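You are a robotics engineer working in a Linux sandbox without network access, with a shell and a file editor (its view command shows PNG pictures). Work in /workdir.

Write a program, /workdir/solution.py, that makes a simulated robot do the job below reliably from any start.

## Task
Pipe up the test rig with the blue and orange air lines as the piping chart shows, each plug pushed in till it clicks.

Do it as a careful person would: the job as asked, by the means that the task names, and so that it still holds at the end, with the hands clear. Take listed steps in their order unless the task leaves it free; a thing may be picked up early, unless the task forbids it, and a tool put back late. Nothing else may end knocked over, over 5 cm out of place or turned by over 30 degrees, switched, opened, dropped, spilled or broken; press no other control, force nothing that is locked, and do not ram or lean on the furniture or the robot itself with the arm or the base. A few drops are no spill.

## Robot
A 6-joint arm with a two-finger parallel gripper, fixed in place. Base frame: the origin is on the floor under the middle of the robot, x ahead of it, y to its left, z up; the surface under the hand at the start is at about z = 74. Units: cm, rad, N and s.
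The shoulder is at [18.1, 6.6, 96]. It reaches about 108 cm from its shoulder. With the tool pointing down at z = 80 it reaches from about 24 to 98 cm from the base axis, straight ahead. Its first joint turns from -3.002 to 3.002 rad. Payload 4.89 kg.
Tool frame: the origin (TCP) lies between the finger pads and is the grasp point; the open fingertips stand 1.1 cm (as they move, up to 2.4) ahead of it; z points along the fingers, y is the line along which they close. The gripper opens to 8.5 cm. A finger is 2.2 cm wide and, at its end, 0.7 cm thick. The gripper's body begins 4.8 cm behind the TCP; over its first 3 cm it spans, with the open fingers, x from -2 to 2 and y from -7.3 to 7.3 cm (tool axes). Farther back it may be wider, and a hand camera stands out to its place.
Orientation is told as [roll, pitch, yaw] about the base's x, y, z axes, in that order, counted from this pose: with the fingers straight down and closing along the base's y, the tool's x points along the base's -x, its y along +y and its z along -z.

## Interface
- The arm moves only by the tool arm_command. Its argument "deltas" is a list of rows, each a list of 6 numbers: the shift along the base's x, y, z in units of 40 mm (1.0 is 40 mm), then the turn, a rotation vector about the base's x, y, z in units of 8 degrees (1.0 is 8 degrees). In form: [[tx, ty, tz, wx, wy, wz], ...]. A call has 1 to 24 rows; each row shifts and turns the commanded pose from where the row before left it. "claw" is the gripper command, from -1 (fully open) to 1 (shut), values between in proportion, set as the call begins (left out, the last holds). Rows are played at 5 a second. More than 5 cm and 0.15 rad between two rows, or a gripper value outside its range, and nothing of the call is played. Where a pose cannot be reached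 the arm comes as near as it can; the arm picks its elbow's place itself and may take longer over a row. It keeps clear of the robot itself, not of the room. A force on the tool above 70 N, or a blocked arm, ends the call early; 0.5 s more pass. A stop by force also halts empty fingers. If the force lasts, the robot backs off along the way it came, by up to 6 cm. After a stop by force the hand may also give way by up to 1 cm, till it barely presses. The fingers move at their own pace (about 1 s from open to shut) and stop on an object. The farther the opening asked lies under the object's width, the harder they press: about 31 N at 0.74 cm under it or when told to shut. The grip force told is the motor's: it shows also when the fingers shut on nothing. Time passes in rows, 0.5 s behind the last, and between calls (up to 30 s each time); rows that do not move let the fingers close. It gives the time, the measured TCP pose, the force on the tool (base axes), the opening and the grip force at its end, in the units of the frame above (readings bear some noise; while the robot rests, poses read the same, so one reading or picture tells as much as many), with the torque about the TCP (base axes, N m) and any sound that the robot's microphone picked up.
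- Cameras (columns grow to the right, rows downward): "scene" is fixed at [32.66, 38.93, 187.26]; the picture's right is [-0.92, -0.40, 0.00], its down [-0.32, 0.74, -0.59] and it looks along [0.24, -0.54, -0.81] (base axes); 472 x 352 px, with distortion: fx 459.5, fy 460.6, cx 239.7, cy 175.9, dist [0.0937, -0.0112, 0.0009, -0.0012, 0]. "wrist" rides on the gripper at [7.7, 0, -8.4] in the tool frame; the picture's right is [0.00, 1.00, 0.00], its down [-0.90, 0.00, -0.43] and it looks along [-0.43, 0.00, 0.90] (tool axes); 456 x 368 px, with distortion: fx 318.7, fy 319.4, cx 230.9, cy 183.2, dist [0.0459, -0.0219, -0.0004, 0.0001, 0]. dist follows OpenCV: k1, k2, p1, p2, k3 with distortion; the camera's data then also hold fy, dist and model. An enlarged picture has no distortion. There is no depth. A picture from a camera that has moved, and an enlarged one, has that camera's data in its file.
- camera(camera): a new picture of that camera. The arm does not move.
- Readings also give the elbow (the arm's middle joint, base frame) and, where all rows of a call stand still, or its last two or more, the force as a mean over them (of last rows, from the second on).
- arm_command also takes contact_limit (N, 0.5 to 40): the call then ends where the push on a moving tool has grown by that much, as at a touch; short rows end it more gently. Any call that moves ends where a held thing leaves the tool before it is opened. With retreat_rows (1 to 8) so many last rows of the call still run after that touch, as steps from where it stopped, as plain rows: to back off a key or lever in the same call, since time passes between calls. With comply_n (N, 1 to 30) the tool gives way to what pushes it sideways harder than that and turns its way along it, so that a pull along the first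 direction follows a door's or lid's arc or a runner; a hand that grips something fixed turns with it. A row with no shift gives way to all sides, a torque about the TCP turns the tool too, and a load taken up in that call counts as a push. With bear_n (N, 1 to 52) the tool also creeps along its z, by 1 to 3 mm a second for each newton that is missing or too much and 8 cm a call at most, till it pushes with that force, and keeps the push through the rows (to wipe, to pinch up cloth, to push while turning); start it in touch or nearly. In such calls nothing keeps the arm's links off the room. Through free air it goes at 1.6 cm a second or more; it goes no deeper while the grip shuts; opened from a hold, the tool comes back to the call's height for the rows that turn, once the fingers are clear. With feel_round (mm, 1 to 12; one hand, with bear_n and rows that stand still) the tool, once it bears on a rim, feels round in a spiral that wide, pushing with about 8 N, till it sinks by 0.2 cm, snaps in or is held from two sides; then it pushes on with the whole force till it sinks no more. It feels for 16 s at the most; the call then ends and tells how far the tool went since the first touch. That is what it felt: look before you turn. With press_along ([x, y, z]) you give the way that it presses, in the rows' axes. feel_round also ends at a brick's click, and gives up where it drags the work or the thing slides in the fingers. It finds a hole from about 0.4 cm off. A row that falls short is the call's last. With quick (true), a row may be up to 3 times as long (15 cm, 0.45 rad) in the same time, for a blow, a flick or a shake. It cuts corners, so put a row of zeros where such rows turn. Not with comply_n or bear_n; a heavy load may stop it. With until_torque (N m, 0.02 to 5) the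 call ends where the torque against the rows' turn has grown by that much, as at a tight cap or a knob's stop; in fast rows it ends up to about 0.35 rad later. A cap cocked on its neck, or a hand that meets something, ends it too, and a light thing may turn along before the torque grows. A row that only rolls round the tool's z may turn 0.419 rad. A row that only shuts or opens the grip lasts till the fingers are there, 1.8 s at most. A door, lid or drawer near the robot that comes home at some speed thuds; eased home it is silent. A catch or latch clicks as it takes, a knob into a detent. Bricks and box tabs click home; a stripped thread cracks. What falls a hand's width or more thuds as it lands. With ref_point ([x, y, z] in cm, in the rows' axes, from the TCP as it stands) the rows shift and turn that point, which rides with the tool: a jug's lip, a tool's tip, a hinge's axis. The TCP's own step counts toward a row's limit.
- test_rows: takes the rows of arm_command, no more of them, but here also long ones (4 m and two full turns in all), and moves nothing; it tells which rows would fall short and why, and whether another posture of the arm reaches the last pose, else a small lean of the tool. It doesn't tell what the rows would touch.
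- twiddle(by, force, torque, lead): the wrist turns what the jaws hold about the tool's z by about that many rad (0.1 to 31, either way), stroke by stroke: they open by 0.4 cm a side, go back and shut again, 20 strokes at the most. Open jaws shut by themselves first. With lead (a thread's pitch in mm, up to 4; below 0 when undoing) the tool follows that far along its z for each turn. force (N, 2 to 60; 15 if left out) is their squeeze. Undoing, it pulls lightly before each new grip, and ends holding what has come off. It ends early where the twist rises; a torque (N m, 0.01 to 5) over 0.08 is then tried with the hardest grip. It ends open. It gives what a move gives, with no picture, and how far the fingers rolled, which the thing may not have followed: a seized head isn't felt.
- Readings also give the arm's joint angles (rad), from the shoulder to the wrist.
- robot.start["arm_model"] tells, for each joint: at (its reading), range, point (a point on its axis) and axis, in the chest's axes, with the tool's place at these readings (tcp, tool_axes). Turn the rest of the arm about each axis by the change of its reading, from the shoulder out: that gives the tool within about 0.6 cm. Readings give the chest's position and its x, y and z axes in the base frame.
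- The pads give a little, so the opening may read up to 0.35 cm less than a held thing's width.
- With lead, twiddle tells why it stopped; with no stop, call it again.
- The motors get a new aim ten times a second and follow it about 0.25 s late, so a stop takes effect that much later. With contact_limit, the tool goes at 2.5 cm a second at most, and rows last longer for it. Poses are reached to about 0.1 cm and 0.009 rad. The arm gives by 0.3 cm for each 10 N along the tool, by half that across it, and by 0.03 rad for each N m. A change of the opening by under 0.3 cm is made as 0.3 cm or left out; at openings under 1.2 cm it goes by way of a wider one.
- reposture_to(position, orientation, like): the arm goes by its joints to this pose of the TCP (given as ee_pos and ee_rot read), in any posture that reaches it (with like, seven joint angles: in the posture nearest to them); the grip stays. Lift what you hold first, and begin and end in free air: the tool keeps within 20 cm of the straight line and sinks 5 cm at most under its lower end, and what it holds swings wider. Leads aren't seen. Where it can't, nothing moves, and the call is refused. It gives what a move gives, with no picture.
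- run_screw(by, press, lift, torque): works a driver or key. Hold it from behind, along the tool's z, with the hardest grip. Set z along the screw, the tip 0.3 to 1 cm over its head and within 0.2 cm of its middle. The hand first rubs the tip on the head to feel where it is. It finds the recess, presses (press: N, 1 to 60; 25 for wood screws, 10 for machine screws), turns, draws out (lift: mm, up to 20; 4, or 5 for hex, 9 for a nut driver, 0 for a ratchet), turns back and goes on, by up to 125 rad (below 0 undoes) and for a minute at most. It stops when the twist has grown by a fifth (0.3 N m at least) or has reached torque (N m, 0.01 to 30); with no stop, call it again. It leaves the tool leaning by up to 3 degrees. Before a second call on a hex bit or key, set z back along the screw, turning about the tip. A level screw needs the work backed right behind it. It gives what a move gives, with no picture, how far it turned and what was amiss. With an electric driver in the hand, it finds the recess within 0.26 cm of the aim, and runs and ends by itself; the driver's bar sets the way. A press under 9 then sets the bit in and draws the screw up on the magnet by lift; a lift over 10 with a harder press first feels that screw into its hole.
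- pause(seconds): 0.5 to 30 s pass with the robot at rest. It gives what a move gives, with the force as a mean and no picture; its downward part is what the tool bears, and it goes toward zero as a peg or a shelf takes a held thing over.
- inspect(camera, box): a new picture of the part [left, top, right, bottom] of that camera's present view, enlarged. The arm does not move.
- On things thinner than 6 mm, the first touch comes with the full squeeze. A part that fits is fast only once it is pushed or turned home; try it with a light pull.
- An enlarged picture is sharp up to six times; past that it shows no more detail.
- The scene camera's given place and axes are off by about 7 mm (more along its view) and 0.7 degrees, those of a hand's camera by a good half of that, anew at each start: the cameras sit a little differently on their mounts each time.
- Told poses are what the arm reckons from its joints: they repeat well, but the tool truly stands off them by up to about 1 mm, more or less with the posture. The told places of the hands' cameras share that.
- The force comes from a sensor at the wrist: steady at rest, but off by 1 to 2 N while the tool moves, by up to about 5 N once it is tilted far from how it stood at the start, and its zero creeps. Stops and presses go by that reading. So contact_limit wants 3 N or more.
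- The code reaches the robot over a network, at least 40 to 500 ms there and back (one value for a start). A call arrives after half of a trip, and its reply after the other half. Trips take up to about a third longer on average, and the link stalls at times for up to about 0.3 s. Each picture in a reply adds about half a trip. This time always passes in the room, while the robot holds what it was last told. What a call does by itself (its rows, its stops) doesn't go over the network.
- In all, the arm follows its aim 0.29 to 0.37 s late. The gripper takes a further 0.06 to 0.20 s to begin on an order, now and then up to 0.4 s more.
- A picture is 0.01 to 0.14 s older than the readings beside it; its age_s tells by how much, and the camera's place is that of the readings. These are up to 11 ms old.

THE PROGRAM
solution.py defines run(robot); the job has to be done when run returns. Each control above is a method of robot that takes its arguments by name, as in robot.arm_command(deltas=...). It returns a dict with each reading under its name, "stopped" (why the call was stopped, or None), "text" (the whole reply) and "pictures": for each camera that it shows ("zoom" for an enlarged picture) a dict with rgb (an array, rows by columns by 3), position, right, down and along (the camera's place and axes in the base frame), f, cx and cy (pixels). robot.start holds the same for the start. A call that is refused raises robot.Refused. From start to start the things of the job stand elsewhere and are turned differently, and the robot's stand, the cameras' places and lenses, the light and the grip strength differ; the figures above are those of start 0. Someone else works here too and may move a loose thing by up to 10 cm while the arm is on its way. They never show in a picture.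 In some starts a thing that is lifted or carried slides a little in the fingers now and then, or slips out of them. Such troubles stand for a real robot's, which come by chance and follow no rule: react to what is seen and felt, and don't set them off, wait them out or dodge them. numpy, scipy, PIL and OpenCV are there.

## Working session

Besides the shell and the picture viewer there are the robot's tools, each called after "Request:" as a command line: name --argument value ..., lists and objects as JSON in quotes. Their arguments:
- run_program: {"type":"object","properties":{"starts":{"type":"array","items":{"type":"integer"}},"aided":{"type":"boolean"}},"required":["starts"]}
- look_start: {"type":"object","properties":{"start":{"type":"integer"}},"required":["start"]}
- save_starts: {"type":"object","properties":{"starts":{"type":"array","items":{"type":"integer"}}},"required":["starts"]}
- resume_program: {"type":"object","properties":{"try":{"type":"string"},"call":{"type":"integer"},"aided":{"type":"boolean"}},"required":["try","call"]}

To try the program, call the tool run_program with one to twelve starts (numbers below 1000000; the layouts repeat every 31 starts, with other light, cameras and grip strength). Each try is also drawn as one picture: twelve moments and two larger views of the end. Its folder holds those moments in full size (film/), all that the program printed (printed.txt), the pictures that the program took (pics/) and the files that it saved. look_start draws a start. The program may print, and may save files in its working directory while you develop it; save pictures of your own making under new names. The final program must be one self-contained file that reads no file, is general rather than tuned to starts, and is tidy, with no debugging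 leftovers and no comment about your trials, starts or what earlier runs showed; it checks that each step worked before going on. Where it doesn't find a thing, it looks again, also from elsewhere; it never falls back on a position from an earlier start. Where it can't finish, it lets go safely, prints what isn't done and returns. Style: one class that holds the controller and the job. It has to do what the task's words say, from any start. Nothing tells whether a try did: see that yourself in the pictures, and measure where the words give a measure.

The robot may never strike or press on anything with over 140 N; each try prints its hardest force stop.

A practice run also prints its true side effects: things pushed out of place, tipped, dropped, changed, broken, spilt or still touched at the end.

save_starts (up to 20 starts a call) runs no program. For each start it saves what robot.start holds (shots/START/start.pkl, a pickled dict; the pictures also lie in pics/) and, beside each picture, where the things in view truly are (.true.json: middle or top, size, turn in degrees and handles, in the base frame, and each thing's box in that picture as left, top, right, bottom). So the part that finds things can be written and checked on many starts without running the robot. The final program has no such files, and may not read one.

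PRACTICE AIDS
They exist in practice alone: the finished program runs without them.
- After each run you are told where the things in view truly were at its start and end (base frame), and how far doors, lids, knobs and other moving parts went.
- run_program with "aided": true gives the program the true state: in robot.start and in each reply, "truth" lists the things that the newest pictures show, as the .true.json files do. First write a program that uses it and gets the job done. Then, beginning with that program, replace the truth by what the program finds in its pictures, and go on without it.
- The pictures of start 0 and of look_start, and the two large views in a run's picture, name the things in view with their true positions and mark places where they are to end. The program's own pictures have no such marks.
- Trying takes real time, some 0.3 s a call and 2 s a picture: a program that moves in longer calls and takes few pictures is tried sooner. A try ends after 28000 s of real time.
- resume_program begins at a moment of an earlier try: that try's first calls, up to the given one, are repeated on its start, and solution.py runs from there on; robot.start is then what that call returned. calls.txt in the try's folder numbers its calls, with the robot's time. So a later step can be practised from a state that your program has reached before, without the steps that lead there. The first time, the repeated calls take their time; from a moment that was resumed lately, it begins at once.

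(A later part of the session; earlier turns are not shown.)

```bash
cd /workdir; python3 -c "
import cv2,numpy as np
ims=[cv2.imread(f'shots/{i}/pics/000_scene.png') for i in range(18,31)]
ims+= [ims[0]*0]*3
m=np.vstack([np.hstack(ims[r*4:r*4+4]) for r in range(4)])
cv2.imwrite(f'v/sc2.png',m)
import json
for i in range(31):
  t=json.load(open(f'shots/{i}/pics/000_scene.true.json'))
  P=[(x['name'][0],x['centre'],x.get('yaw'),x.get('tilt')) for x in t['things'] if 'plug' in x['name']]
  print(i,' '.join(f'{n}({c[0]:.0f},{c[1]:.0f},{c[2]:.1f},{y+90:.0f})' for n,c,y,tl in P))
"
```

```text
0 b(66,-34,74.7,-17) b(64,-39,74.7,-17) o(63,-23,74.7,-9) o(62,-29,74.7,-9) b(67,-3,74.7,-17) b(66,-8,74.7,-17) o(67,-14,74.7,28) o(70,-19,74.7,28) b(64,-57,74.7,-33) b(60,-61,74.7,-38)
1 b(66,-34,74.7,27) b(69,-38,74.7,30) o(62,-22,74.7,20) o(64,-27,74.7,20) b(60,-0,74.7,-30) b(57,-5,74.7,-30) o(69,-10,74.7,-28) o(66,-15,74.7,-28) b(61,-59,74.7,-17) b(60,-64,74.7,-19)
2 b(70,-31,74.7,-22) b(68,-37,74.7,-26) o(72,-20,74.7,19) o(74,-26,74.7,27) b(68,4,74.7,7) b(69,-2,74.7,1) o(68,-8,74.7,-8) o(68,-14,74.7,-12) b(76,-56,74.7,-5) b(75,-61,74.7,-12)
3 b(78,-24,74.7,-21) b(77,-29,74.7,-20) o(79,-12,74.7,-4) o(79,-18,74.7,-4) b(75,1,74.7,-14) b(74,-5,74.7,-13) o(84,-1,74.7,10) o(85,-6,74.7,10) b(74,-49,74.7,-30) b(71,-54,74.7,-30)
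4 b(61,-33,74.7,29) b(64,-38,74.7,28) o(70,-26,74.7,-14) o(68,-32,74.7,-14) b(56,-9,74.7,-13) b(54,-14,74.7,-12) o(70,-6,74.7,1) o(70,-11,74.7,1) b(70,-63,74.7,14) b(71,-69,74.7,14)
5 b(73,-31,74.7,7) b(73,-37,74.7,7) o(74,-20,74.7,1) o(74,-25,74.7,1) b(66,1,74.7,4) b(66,-4,74.7,4) o(74,-4,74.7,-11) o(73,-9,74.7,-10) b(71,-52,74.7,12) b(72,-58,74.7,12)
6 b(59,-38,74.7,14) b(60,-44,74.7,14) o(70,-41,74.7,-25) o(68,-46,74.7,-25) b(68,-6,74.7,-9) b(67,-12,74.7,-9) o(67,-23,74.7,25) o(69,-28,74.7,25) b(61,-63,74.7,7) b(61,-68,74.7,7)
7 b(80,-30,74.7,-29) b(77,-34,74.7,-22) o(76,-17,74.7,8) o(78,-22,74.7,15) b(78,6,74.7,1) b(78,0,74.7,1) o(70,-7,74.7,5) o(70,-13,74.7,5) b(69,-51,74.7,1) b(69,-56,74.7,1)
8 b(61,-20,74.7,-7) b(61,-25,74.7,-7) o(64,-9,74.7,5) o(65,-14,74.7,5) b(64,16,74.7,-26) b(61,11,74.7,-26) o(70,4,74.7,-25) o(68,-1,74.7,-25) b(59,-43,74.7,19) b(61,-49,74.7,19)
9 b(81,-32,74.7,-2) b(81,-38,74.7,-2) o(73,-23,74.7,10) o(74,-28,74.7,10) b(79,-1,74.7,-2) b(79,-6,74.7,-2) o(75,-12,74.7,17) o(77,-18,74.7,17) b(69,-57,74.7,-8) b(68,-63,74.7,-8)
10 b(66,-38,74.7,-18) b(64,-44,74.7,-18) o(68,-28,74.7,-12) o(67,-33,74.7,-12) b(65,-5,74.7,25) b(68,-10,74.7,25) o(62,-15,74.7,5) o(62,-21,74.7,-1) b(55,-62,74.7,-15) b(53,-67,74.7,-18)
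11 b(76,-24,74.7,-9) b(75,-30,74.7,-9) o(82,-20,74.7,21) o(84,-26,74.7,21) b(76,10,74.7,20) b(80,4,74.7,18) o(77,-1,74.7,-29) o(75,-6,74.7,-24) b(71,-47,74.7,-5) b(70,-53,74.7,-5)
12 b(70,-28,74.7,-8) b(69,-34,74.7,-8) o(75,-19,74.7,-9) o(74,-25,74.7,-9) b(65,1,74.7,-28) b(63,-4,74.7,-28) o(73,-1,74.7,20) o(75,-6,74.7,20) b(70,-55,74.7,30) b(73,-60,74.7,30)
13 b(81,-22,74.7,34) b(84,-26,74.7,34) o(82,-9,74.7,3) o(82,-15,74.7,3) b(73,11,74.7,13) b(74,5,74.7,13) o(83,6,74.7,19) o(85,1,74.7,19) b(72,-42,74.8,-28) b(70,-46,74.7,-29)
14 b(80,-26,74.7,-26) b(77,-31,74.7,-26) o(76,-16,74.7,20) o(78,-21,74.7,23) b(72,8,74.7,8) b(73,2,74.7,8) o(83,2,74.7,-31) o(80,-3,74.7,-31) b(74,-46,74.7,6) b(74,-52,74.7,6)
15 b(78,-20,74.7,27) b(80,-25,74.7,27) o(85,-9,74.7,7) o(85,-15,74.7,7) b(80,14,74.7,-11) b(79,8,74.7,-11) o(85,2,74.7,-19) o(83,-4,74.7,-19) b(82,-44,74.7,8) b(82,-49,74.7,8)
16 b(59,-27,74.7,26) b(62,-32,74.7,23) o(68,-25,74.7,11) o(69,-31,74.7,11) b(66,5,74.7,-36) b(63,0,74.7,-36) o(63,-8,74.7,-21) o(61,-14,74.7,-21) o(64,-41,74.7,-24) o(62,-46,74.7,-23)
17 b(76,-25,74.7,-21) b(74,-30,74.7,-20) o(80,-14,74.7,-20) o(78,-19,74.7,-19) b(75,9,74.7,16) b(77,4,74.7,16) o(70,-10,74.7,10) o(70,-15,74.7,1) b(70,-49,74.7,22) b(72,-54,74.7,22)
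18 b(59,-34,74.7,36) b(62,-38,74.7,33) o(63,-23,74.7,-9) o(62,-29,74.7,-9) b(56,-3,74.7,11) b(57,-8,74.7,11) o(70,-10,74.7,-12) o(68,-15,74.7,-12) b(64,-60,74.7,-34) b(60,-64,74.7,-34)
19 b(66,-31,74.7,36) b(70,-36,74.7,36) o(68,-17,74.7,22) o(70,-22,74.7,22) b(73,5,74.7,-16) b(71,-0,74.7,-26) o(73,-5,74.7,-23) o(71,-10,74.7,-26) b(74,-52,74.7,-25) b(72,-57,74.7,-25)
20 b(80,-24,74.7,-14) b(78,-29,74.7,-14) o(80,-13,74.7,-12) o(78,-18,74.7,-12) b(76,8,74.7,19) b(77,3,74.7,20) o(86,-2,74.7,-5) o(85,-8,74.7,-4) b(76,-50,74.7,-28) b(73,-55,74.7,-28)
21 b(63,-38,74.7,26) b(66,-43,74.7,26) o(69,-30,74.7,30) o(71,-35,74.7,30) b(70,-6,74.7,23) b(72,-11,74.7,23) o(67,-19,74.7,22) o(69,-24,74.7,22) b(71,-66,74.7,-27) b(69,-71,74.7,-27)
22 b(67,-23,74.7,7) b(68,-29,74.7,7) o(68,-13,74.7,12) o(69,-19,74.7,12) b(69,10,74.7,20) b(70,5,74.7,18) o(68,-2,74.7,-19) o(64,-8,74.7,-17) b(71,-50,74.7,-24) b(69,-55,74.7,-24)
23 b(80,-21,74.7,-7) b(79,-27,74.7,-7) o(81,-12,74.7,-25) o(79,-17,74.7,-26) b(84,17,74.7,-17) b(82,12,74.7,-17) o(83,6,74.7,18) o(84,1,74.7,18) b(82,-41,74.7,15) b(83,-46,74.7,15)
24 b(79,-23,74.7,-18) b(78,-28,74.7,-18) o(75,-12,74.7,-9) o(74,-17,74.7,-9) b(79,12,74.7,-12) b(78,7,74.7,-12) o(78,2,74.7,-16) o(77,-4,74.7,-16) b(72,-47,74.7,21) b(74,-52,74.7,21)
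25 b(79,-32,74.7,-33) b(76,-36,74.7,-33) o(78,-18,74.7,-17) o(73,-22,74.7,-19) b(65,-4,74.7,-14) b(64,-9,74.7,-15) o(75,-5,74.7,14) o(78,-9,74.7,11) b(75,-56,74.7,-1) b(75,-62,74.7,-1)
26 b(80,-33,74.7,0) b(80,-39,74.7,-1) o(71,-26,74.7,20) o(73,-31,74.7,16) b(74,-2,74.7,-20) b(70,-5,74.7,-21) o(75,-13,74.7,-27) o(72,-18,74.7,-30) b(71,-60,74.7,3) b(71,-65,74.7,3)
27 b(72,-23,74.7,-15) b(71,-29,74.7,-15) o(75,-13,74.7,-2) o(75,-18,74.7,-2) b(77,16,74.7,-30) b(75,11,74.7,-30) o(75,-1,74.7,-29) o(72,-6,74.7,-29) b(72,-48,74.7,23) b(74,-54,74.7,23)
28 b(71,-28,74.7,-1) b(71,-34,74.7,-1) o(68,-20,74.7,-29) o(65,-24,74.7,-31) b(72,4,74.7,30) b(74,-1,74.7,30) o(69,-7,74.7,14) o(70,-11,74.7,13) b(64,-55,74.7,-20) b(64,-60,74.7,-19)
29 b(78,-17,74.7,0) b(78,-23,74.7,0) o(73,-8,74.7,10) o(74,-13,74.7,10) b(70,12,74.7,-18) b(68,7,74.7,-18) o(77,2,74.7,-8) o(76,-3,74.7,-8) b(68,-43,74.7,-9) b(67,-49,74.7,-9)
30 b(65,-36,74.7,27) b(68,-41,74.7,27) o(68,-25,74.7,29) o(71,-30,74.7,29) b(65,1,74.7,23) b(67,-4,74.7,23) o(61,-21,74.7,-7) o(61,-27,74.7,-7) b(74,-61,74.7,-6) b(73,-67,74.7,-6)
```

View /workdir/v/sc2.png

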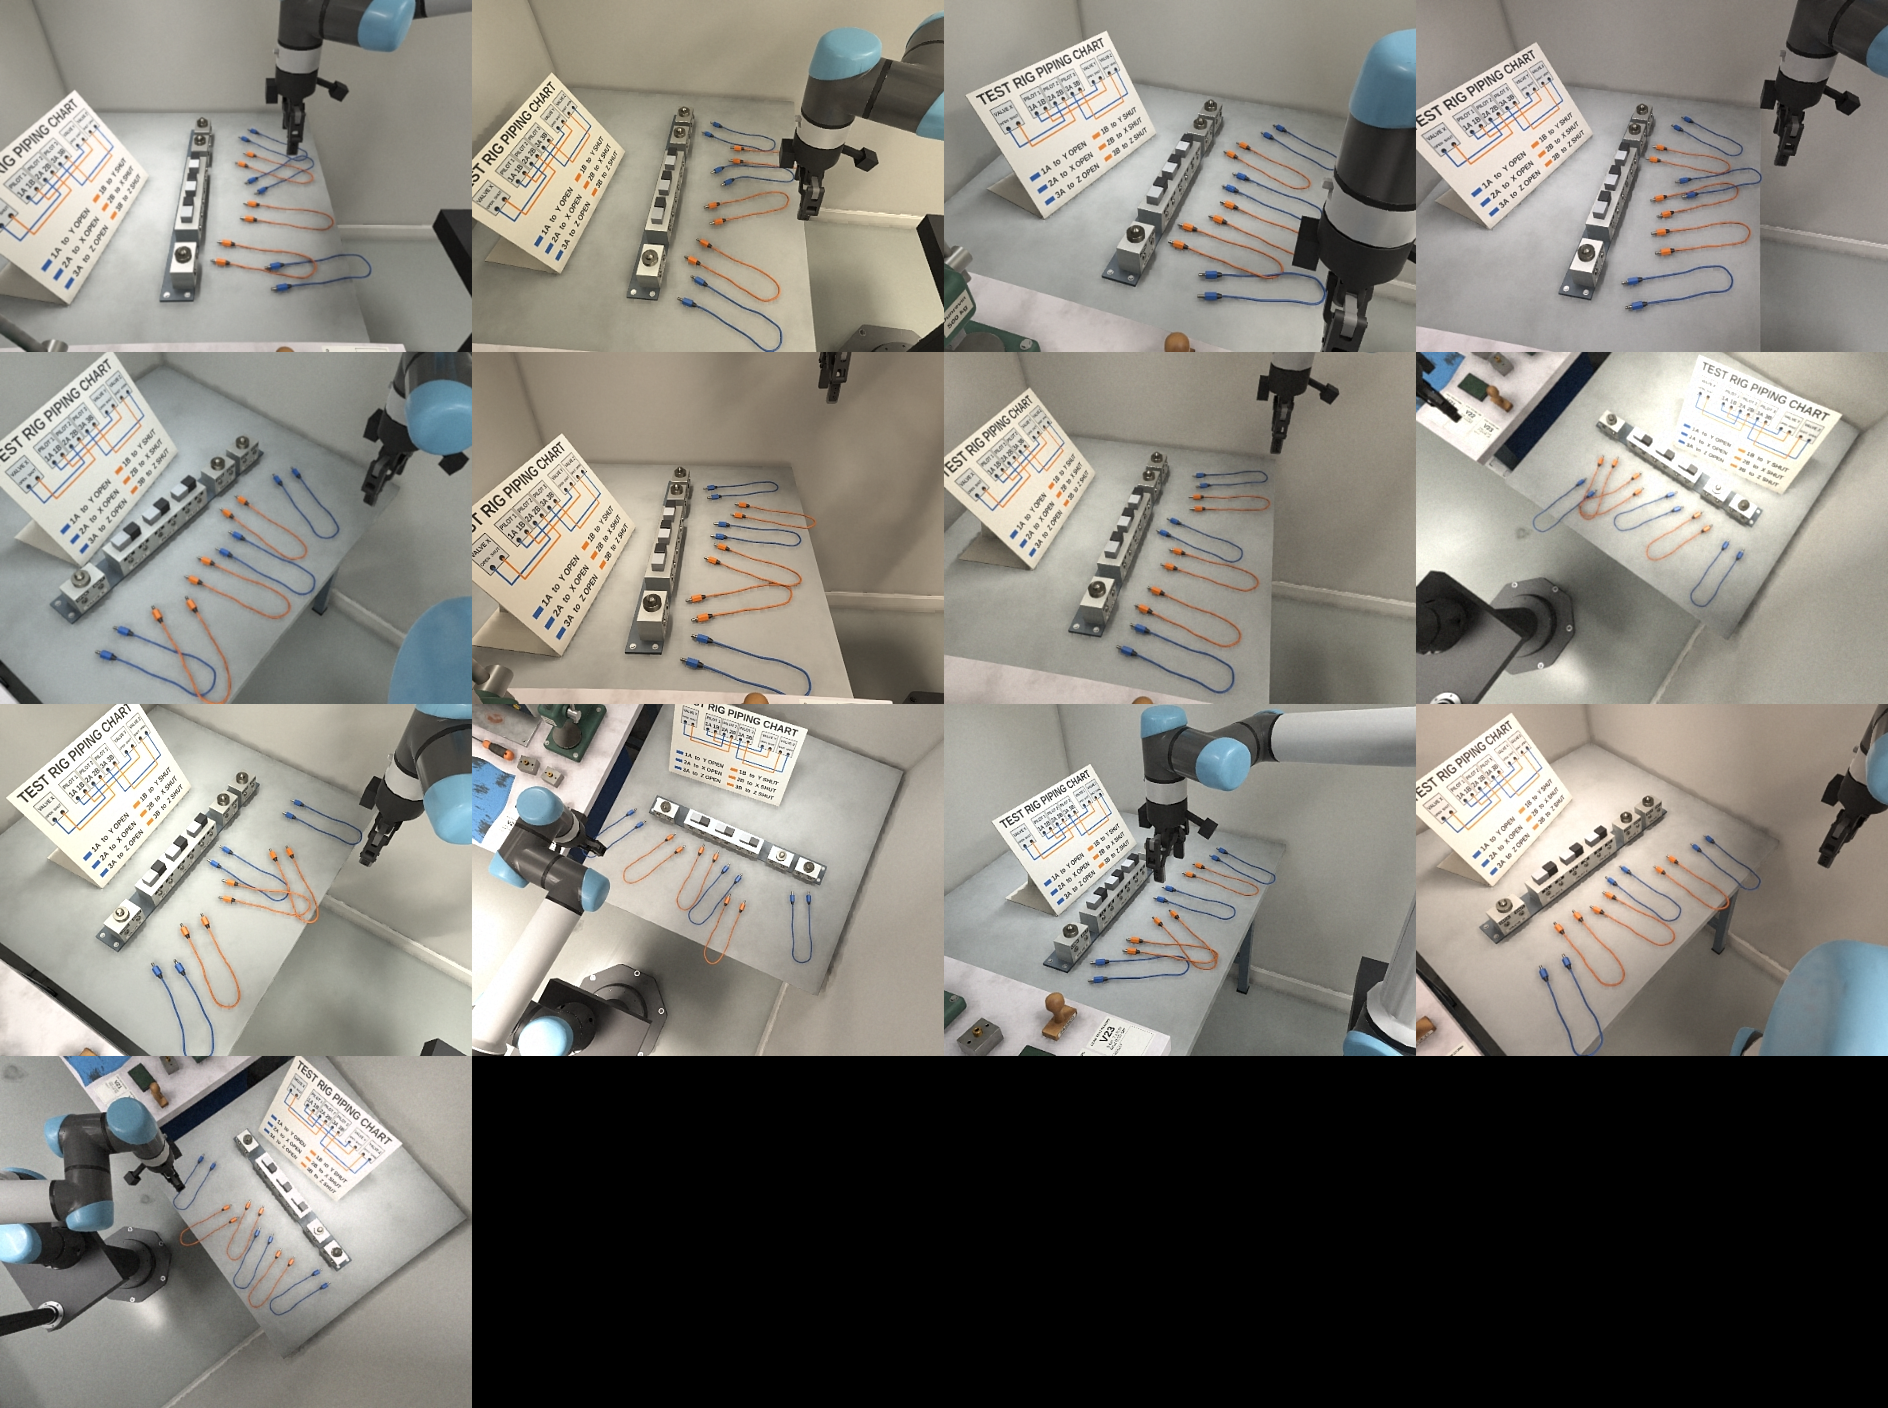

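```bash
cd /workdir; cat > lib0.py <<'EOF'
import numpy as np, cv2, pickle
from scipy.spatial.transform import Rotation as Rot
R0=np.diag([-1.,1,-1])
def rot(rpy): return Rot.from_euler('xyz',rpy).as_matrix()@R0
class Arm:
    def __init__(s,robot):
        s.r=robot; s.last=robot.start; s.n=0
    @property
    def pos(s): return np.array(s.last['ee_pos'],float)
    @property
    def R(s): return rot(s.last['ee_rot'])
    def cmd(s,**k):
        s.last=s.r.arm_command(**k); return s.last
    def go(s,p,rpy,step=3.0,claw=None,hold=1,**k):
        d=np.array(p,float)-s.pos; w=Rot.from_matrix(rot(rpy)@s.R.T).as_rotvec()
        n=int(max(1,np.ceil(np.linalg.norm(d)/step),np.ceil(np.linalg.norm(w)/0.12)))
        rows=[list(map(float,np.r_[d/n/4,w/n/np.radians(8)]))]*n+[[0.]*6]*hold
        if claw is not None: k['claw']=claw
        while rows:
            s.cmd(deltas=rows[:24],**k); rows=rows[24:]
        print('go',np.round(p,2),np.round(rpy,3),'->',s.last['ee_pos'],s.last['ee_rot'],s.last['force'],s.last['gripper_width'],s.last['stopped'],s.last['time'])
        return s.last
    def save(s,name,r):
        pickle.dump(r,open(name+'.pkl','wb'))
EOF
cat lib0.py > solution.py; cat >> solution.py <<'EOF'
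def run(robot):
    a=Arm(robot)
    print([m for m in dir(robot) if not m.startswith('_')])
    r=a.go([60,-30,100],[0,0,0]); print(r['text']); print(r.keys(), r['pictures'].keys())
    a.save('p0',robot.camera(camera='wrist'))
    a.go([66,-28,86],[0,-0.3,0])
    r=robot.camera(camera='wrist'); a.save('p1',r); print(r['text'])
    r=robot.inspect(camera='wrist',box=[114,92,342,276]); a.save('p2',r); print(r['text']); print({k:(v if k!='rgb' else v.shape) for k,v in r['pictures']['zoom'].items()})
    r=robot.inspect(camera='wrist',box=[0,0,456,368]); a.save('p3',r); print({k:(v if k!='rgb' else v.shape) for k,v in r['pictures']['zoom'].items()})
    a.go([66,-34,82],[0,0,0])
    a.save('p4',robot.camera(camera='wrist'))
    r=robot.inspect(camera='wrist',box=[170,150,290,270]); a.save('p5',r); print({k:(v if k!='rgb' else v.shape) for k,v in r['pictures']['zoom'].items()})
    a.go([66,-34,100],[0,-0.8,0])
    a.save('p6',robot.camera(camera='wrist'))
    r=robot.inspect(camera='scene',box=[120,80,280,270]); a.save('p7',r); print({k:(v if k!='rgb' else v.shape) for k,v in r['pictures']['zoom'].items()})
    r=robot.inspect(camera='scene',box=[0,0,472,352]); a.save('p8',r); print({k:(v if k!='rgb' else v.shape) for k,v in r['pictures']['zoom'].items()})
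EOF
```

```text
(no output)
```

Request:
run_program --starts '[0]' --aided true

```text
start 0: the program ran to its end; ended at 12 s after 13 calls; force stops 0; side effects: none; picture: runs/004_start0/film.png
truly, at the start (base frame, cm): blue air line middle [52.9, -33.0, 74.3]; blue line plug middle [65.8, -34.0, 74.7], turned -107.0 degrees; blue line plug middle [64.1, -39.3, 74.7], turned -107.0 degrees; orange air line middle [50.2, -24.0, 74.3]; orange line plug middle [63.1, -23.2, 74.7], turned -99.0 degrees; orange line plug middle [62.2, -28.7, 74.7], turned -99.0 degrees; blue air line middle [54.4, -1.8, 74.3]; blue line plug middle [67.2, -2.9, 74.7], turned -107.0 degrees; blue line plug middle [65.5, -8.2, 74.7], turned -107.0 degrees; orange air line middle [56.7, -18.2, 74.3]; orange line plug middle [67.4, -13.9, 74.7], turned -62.0 degrees; orange line plug middle [70.0, -18.8, 74.7], turned -62.0 degrees; blue air line middle [51.6, -52.0, 74.4]; blue line plug middle [63.5, -57.1, 74.7], turned -123.0 degrees; blue line plug middle [60.1, -61.4, 74.7], turned -128.0 degrees; orange air line middle [56.7, -55.8, 74.4]
truly, at the end (base frame, cm): blue air line middle [52.9, -33.0, 74.3]; blue line plug middle [65.8, -34.0, 74.7], turned -107.0 degrees; blue line plug middle [64.1, -39.3, 74.7], turned -107.0 degrees; orange air line middle [50.2, -24.0, 74.3]; orange line plug middle [63.1, -23.2, 74.7], turned -99.0 degrees; orange line plug middle [62.2, -28.7, 74.7], turned -99.0 degrees; blue air line middle [54.4, -1.8, 74.3]; blue line plug middle [67.2, -2.9, 74.7], turned -107.0 degrees; blue line plug middle [65.5, -8.2, 74.7], turned -107.0 degrees; orange air line middle [56.7, -18.2, 74.3]; orange line plug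 middle [67.4, -13.9, 74.7], turned -62.0 degrees; orange line plug middle [70.0, -18.8, 74.7], turned -62.0 degrees; blue air line middle [51.6, -52.0, 74.4]; blue line plug middle [63.5, -57.1, 74.7], turned -123.0 degrees; blue line plug middle [60.1, -61.4, 74.7], turned -128.0 degrees; orange air line middle [56.7, -55.8, 74.4]
['Refused', 'start']
go [ 60 -30 100] [0 0 0] -> [59.96, -30.05, 99.93] [0.0, 0.002, 0.002] [-0.3, 0.0, -0.4] 8.52 None 2.6
time: 2.6
ee_pos: [59.96, -30.05, 99.93]
ee_rot: [0.0, 0.002, 0.002]
force: [-0.3, 0.0, -0.4]
torque: [0.0, -0.04, 0.0]
gripper_width: 8.52
grip_force: 0.2
joint angles: [-0.726, 0.314, 0.0, 1.576, 1.888, 1.573, -0.728]
elbow: [16.32, -8.19, 136.39]
joints allow a turn about the tool's z of: [3.665, -2.269]
chest position: [-0.01, 0.01, 96.0]
chest axes: [[1.0, 0.0, 0.0], [0.0, 1.0, 0.0], [0.0, 0.0, 1.0]]
dict_keys(['stopped', 'text', 'time', 'ee_pos', 'ee_rot', 'force', 'torque', 'gripper_width', 'grip_force', 'joint angles', 'elbow', "joints allow a turn about the tool's z of", 'chest position', 'chest axes', 'truth', 'pictures']) dict_keys([])
go [ 66 -28  86] [ 0.  -0.3  0. ] -> [66.04, -28.03, 86.05] [0.0, -0.3, 0.002] [-0.8, 0.4, 0.7] 8.52 None 5.2
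taken
2.01 times; it has an f, cx and cy of its own
{'position': array([ 56.24, -28.05,  91.84]), 'right': array([-1.4e-03,  1.0e+00, -7.0e-04]), 'down': array([0.7353, 0.0014, 0.6777]), 'along': array([ 6.777e-01,  4.000e-04, -7.353e-01]), 'f': 640.8, 'cx': 233.6, 'cy': 184.5, 'age_s': 0.048, 'rgb': (373, 456, 3)}
{'position': array([ 56.24, -28.05,  91.84]), 'right': array([-1.4e-03,  1.0e+00, -7.0e-04]), 'down': array([0.7353, 0.0014, 0.6777]), 'along': array([ 6.776e-01,  4.000e-04, -7.353e-01]), 'f': 324.3, 'cx': 230.8, 'cy': 185.3, 'age_s': 0.044, 'rgb': (373, 456, 3)}
go [ 66 -34  82] [0 0 0] -> [65.98, -33.98, 81.97] [0.002, 0.0, -0.003] [-0.5, 0.4, -1.0] 8.52 None 7.8
{'position': array([ 58.36, -33.95,  90.39]), 'right': array([3.6e-03, 1.0e+00, 4.0e-04]), 'down': array([ 0.9032, -0.0035,  0.4292]), 'along': array([ 0.4292, -0.0011, -0.9032]), 'f': 993.7, 'cx': 230.6, 'cy': 103.1, 'age_s': 0.044, 'rgb': (373, 456, 3)}
go [ 66 -34 100] [ 0.  -0.8  0. ] -> [66.02, -33.94, 100.08] [-0.005, -0.798, -0.002] [-1.1, 2.1, 1.5] 8.52 None 10.9
{'position': array([ 32.66,  38.93, 187.26]), 'right': array([-0.9165, -0.4   ,  0.    ]), 'down': array([-0.3231,  0.7404, -0.5894]), 'along': array([ 0.2357, -0.5402, -0.8078]), 'f': 854.1, 'cx': 308.9, 'cy': 177.0, 'age_s': 0.082, 'rgb': (351, 472, 3)}
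{'position': array([ 32.66,  38.93, 187.26]), 'right': array([-0.9165, -0.4   ,  0.    ]), 'down': array([-0.3231,  0.7404, -0.5894]), 'along': array([ 0.2357, -0.5402, -0.8078]), 'f': 465.1, 'cx': 236.8, 'cy': 175.4, 'age_s': 0.105, 'rgb': (351, 472, 3)}
```

```bash
cd /workdir; ls -R runs/004_start0; cat runs/004_start0/calls.txt; cat > mont.py <<'EOF'
import sys,cv2,numpy as np
def mont(fs,out,cols=3,scale=1.0,label=True):
    ims=[]
    for f in fs:
        im=cv2.imread(f) if isinstance(f,str) else f
        if scale!=1: im=cv2.resize(im,None,fx=scale,fy=scale,interpolation=cv2.INTER_CUBIC if scale>1 else cv2.INTER_AREA)
        if label and isinstance(f,str): cv2.putText(im,f.split('/')[-1][:-4],(3,14),0,0.45,(0,0,255),1)
        ims.append(im)
    H=max(i.shape[0] for i in ims);W=max(i.shape[1] for i in ims)
    rows=-(-len(ims)//cols);m=np.zeros((H*rows,W*cols,3),np.uint8)
    for k,i in enumerate(ims): m[k//cols*H:k//cols*H+i.shape[0],k%cols*W:k%cols*W+i.shape[1]]=i
    cv2.imwrite(out,m)
if __name__=='__main__':
    mont(sys.argv[4:],sys.argv[1],int(sys.argv[2]),float(sys.argv[3]))
EOF
python3 mont.py v/a.png 3 1.3 $(ls runs/004_start0/pics/*.png | grep -v 000_)
```

```text
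runs/004_start0:
calls.txt
film
film.png
p0.pkl
p1.pkl
p2.pkl
p3.pkl
p4.pkl
p5.pkl
p6.pkl
p7.pkl
p8.pkl
pics
printed.txt
solution.py

runs/004_start0/film:
00_0s.png
01_0s.png
02_5s.png
03_5s.png
04_5s.png
05_5s.png
06_11s.png
07_11s.png
08_11s.png
09_11s.png
10_12s.png
11_12s.png

runs/004_start0/pics:
000_scene.json
000_scene.png
000_wrist.json
000_wrist.png
002_wrist.json
002_wrist.png
005_wrist.json
005_wrist.png
006_zoom.json
006_zoom.png
007_zoom.json
007_zoom.png
009_wrist.json
009_wrist.png
010_zoom.json
010_zoom.png
013_wrist.json
013_wrist.png
014_zoom.json
014_zoom.png
015_zoom.json
015_zoom.png
1 2.6 s arm_command
2 2.8 s camera
3 5.2 s arm_command
4 5.4 s camera
5 5.7 s inspect
6 6.0 s inspect
7 7.8 s arm_command
8 8.0 s camera
9 8.3 s inspect
10 10.9 s arm_command
11 11.1 s camera
12 11.4 s inspect
13 11.7 s inspect
```

View /workdir/v/a.png

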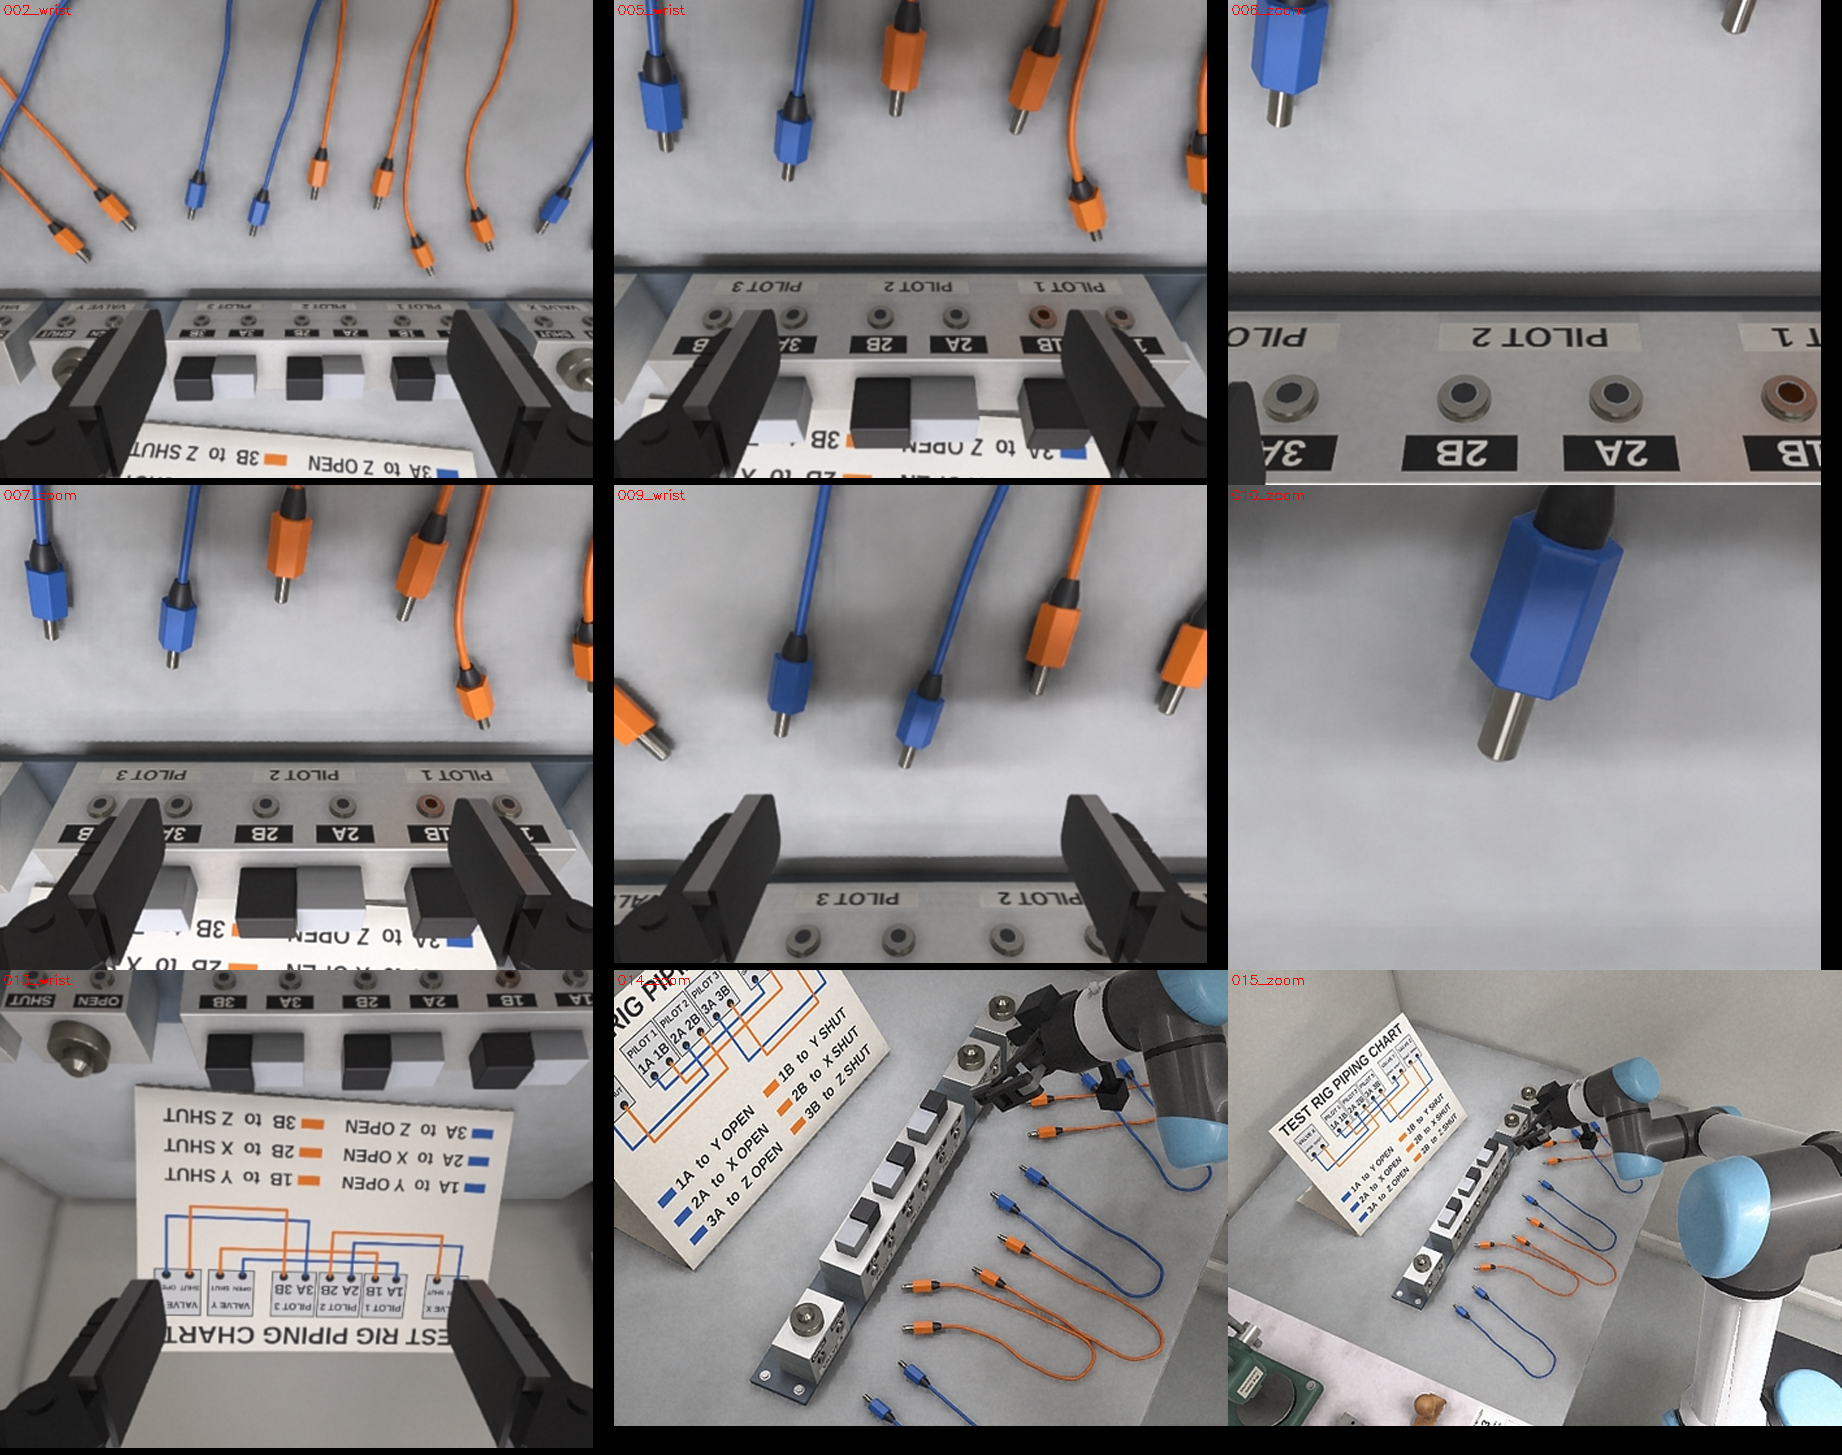

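```bash
cd /workdir; cat lib0.py > solution.py; cat >> solution.py <<'EOF'
def run(robot):
    a=Arm(robot)
    out=[]
    def shot(box=None):
        r=robot.camera(camera='wrist') if box is None else robot.inspect(camera='wrist',box=box)
        out.append((a.last,r))
    a.go([62,-30,95],[0,0,0])
    for y in (-8,-18,-28,-38,-48,-56):
        a.go([68,y,83],[0,-0.75,0],hold=3); shot(); shot([114,60,342,244])
        a.go([72,y,87],[0,-0.3,0],hold=3); shot(); shot([114,92,342,276])
    a.go([68,-30,85],[0,-0.5,0.5],hold=3); shot(); shot([114,92,342,276])
    a.go([68,-30,85],[0,-0.5,-0.5],hold=3); shot(); shot([114,92,342,276])
    a.go([80,-30,100],[0,-0.1,0],hold=3); shot()
    for c in (0,0.4,0.6,1):
        a.go([68,-30,88],[0,0,0],hold=6,claw=c); shot()
    a.save('survey',out)
EOF
```

```text
(no output)
```

Request:
run_program --starts '[0]'

```text
start 0: the program ran to its end; ended at 61 s after 53 calls; force stops 0; side effects: none; picture: runs/005_start0/film.png
truly, at the start (base frame, cm): blue air line middle [52.9, -33.0, 74.3]; blue line plug middle [65.8, -34.0, 74.7], turned -107.0 degrees; blue line plug middle [64.1, -39.3, 74.7], turned -107.0 degrees; orange air line middle [50.2, -24.0, 74.3]; orange line plug middle [63.1, -23.2, 74.7], turned -99.0 degrees; orange line plug middle [62.2, -28.7, 74.7], turned -99.0 degrees; blue air line middle [54.4, -1.8, 74.3]; blue line plug middle [67.2, -2.9, 74.7], turned -107.0 degrees; blue line plug middle [65.5, -8.2, 74.7], turned -107.0 degrees; orange air line middle [56.7, -18.2, 74.3]; orange line plug middle [67.4, -13.9, 74.7], turned -62.0 degrees; orange line plug middle [70.0, -18.8, 74.7], turned -62.0 degrees; blue air line middle [51.6, -52.0, 74.4]; blue line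 plug middle [63.5, -57.1, 74.7], turned -123.0 degrees; blue line plug middle [60.1, -61.4, 74.7], turned -128.0 degrees; orange air line middle [56.7, -55.8, 74.4]
truly, at the end (base frame, cm): blue air line middle [52.9, -33.0, 74.3]; blue line plug middle [65.8, -34.0, 74.7], turned -107.0 degrees; blue line plug middle [64.1, -39.3, 74.7], turned -107.0 degrees; orange air line middle [50.2, -24.0, 74.3]; orange line plug middle [63.1, -23.2, 74.7], turned -99.0 degrees; orange line plug middle [62.2, -28.7, 74.7], turned -99.0 degrees; blue air line middle [54.4, -1.8, 74.3]; blue line plug middle [67.2, -2.9, 74.7], turned -107.0 degrees; blue line plug middle [65.5, -8.2, 74.7], turned -107.0 degrees; orange air line middle [56.7, -18.2, 74.3]; orange line plug middle [67.4, -13.9, 74.7], turned -62.0 degrees; orange line plug middle [70.0, -18.8, 74.7], turned -62.0 degrees; blue air line middle [51.6, -52.0, 74.4]; blue line plug middle [63.5, -57.1, 74.7], turned -123.0 degrees; blue line plug middle [60.1, -61.4, 74.7], turned -128.0 degrees; orange air line middle [56.7, -55.8, 74.4]
go [ 62 -30  95] [0 0 0] -> [62.01, -29.94, 94.99] [0.0, 0.002, 0.002] [-0.5, -0.2, -0.3] 8.52 None 2.8
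go [68 -8 83] [ 0.   -0.75  0.  ] -> [68.03, -7.97, 83.02] [-0.002, -0.754, -0.005] [-0.9, 1.7, 2.9] 8.52 None 6.1
go [72 -8 87] [ 0.  -0.3  0. ] -> [72.01, -8.05, 87.06] [0.005, -0.297, -0.002] [0.2, 0.7, 0.5] 8.52 None 9.0
go [ 68 -18  83] [ 0.   -0.75  0.  ] -> [67.99, -18.0, 82.92] [-0.002, -0.751, 0.003] [-0.6, 1.9, 1.7] 8.52 None 11.9
go [ 72 -18  87] [ 0.  -0.3  0. ] -> [72.02, -18.03, 86.97] [0.002, -0.3, 0.003] [-0.8, 0.2, 0.3] 8.52 None 14.8
go [ 68 -28  83] [ 0.   -0.75  0.  ] -> [67.94, -27.95, 83.07] [-0.002, -0.752, -0.004] [-0.2, 1.5, 1.5] 8.52 None 17.7
go [ 72 -28  87] [ 0.  -0.3  0. ] -> [72.06, -27.97, 87.01] [0.004, -0.302, -0.002] [-0.2, 1.0, -0.3] 8.52 None 20.6
go [ 68 -38  83] [ 0.   -0.75  0.  ] -> [67.97, -38.01, 83.0] [-0.009, -0.747, 0.004] [-0.2, 2.0, 2.3] 8.52 None 23.5
go [ 72 -38  87] [ 0.  -0.3  0. ] -> [71.99, -38.08, 86.98] [0.005, -0.302, -0.004] [-0.8, 0.7, 0.6] 8.52 None 26.4
go [ 68 -48  83] [ 0.   -0.75  0.  ] -> [68.02, -47.92, 82.98] [-0.005, -0.747, 0.004] [-0.3, 2.0, 2.7] 8.52 None 29.3
go [ 72 -48  87] [ 0.  -0.3  0. ] -> [72.04, -48.03, 86.95] [0.002, -0.306, 0.002] [-1.0, 1.2, 0.9] 8.52 None 32.2
go [ 68 -56  83] [ 0.   -0.75  0.  ] -> [67.98, -56.0, 83.01] [0.002, -0.743, 0.001] [-0.2, 2.0, 2.0] 8.52 None 35.1
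go [ 72 -56  87] [ 0.  -0.3  0. ] -> [71.98, -55.97, 86.99] [-0.005, -0.306, 0.002] [-0.5, 0.6, 0.0] 8.52 None 38.0
go [ 68 -30  85] [ 0.  -0.5  0.5] -> [68.0, -29.97, 85.02] [0.005, -0.497, 0.49] [-0.1, 1.0, 0.4] 8.52 None 42.0
go [ 68 -30  85] [ 0.  -0.5 -0.5] -> [68.0, -30.01, 85.1] [0.002, -0.501, -0.492] [-0.6, -0.2, 1.5] 8.52 None 45.9
go [ 80 -30 100] [ 0.  -0.1  0. ] -> [79.95, -29.89, 99.98] [-0.009, -0.097, -0.002] [-0.4, -0.8, 0.2] 8.52 None 49.4
go [ 68 -30  88] [0 0 0] -> [68.06, -30.1, 87.97] [0.004, -0.005, -0.002] [0.2, -0.1, 0.5] 4.24 None 53.0
go [ 68 -30  88] [0 0 0] -> [68.02, -30.0, 87.98] [0.0, 0.002, -0.002] [-0.6, 0.4, 0.8] 2.56 None 55.6
go [ 68 -30  88] [0 0 0] -> [68.02, -30.0, 87.98] [0.0, 0.002, -0.002] [-0.6, 0.5, 0.9] 1.76 None 58.2
go [ 68 -30  88] [0 0 0] -> [67.95, -30.02, 88.07] [0.0, 0.002, 0.007] [-0.4, 0.4, -0.6] 0.0 None 60.8
```

```bash
cd /workdir; F=($(ls runs/005_start0/pics/*.png | grep -v 000_)); python3 mont.py v/a.png 4 1 ${F[@]:0:16};python3 mont.py v/b.png 4 1 ${F[@]:16}
```

```text
(no output)
```

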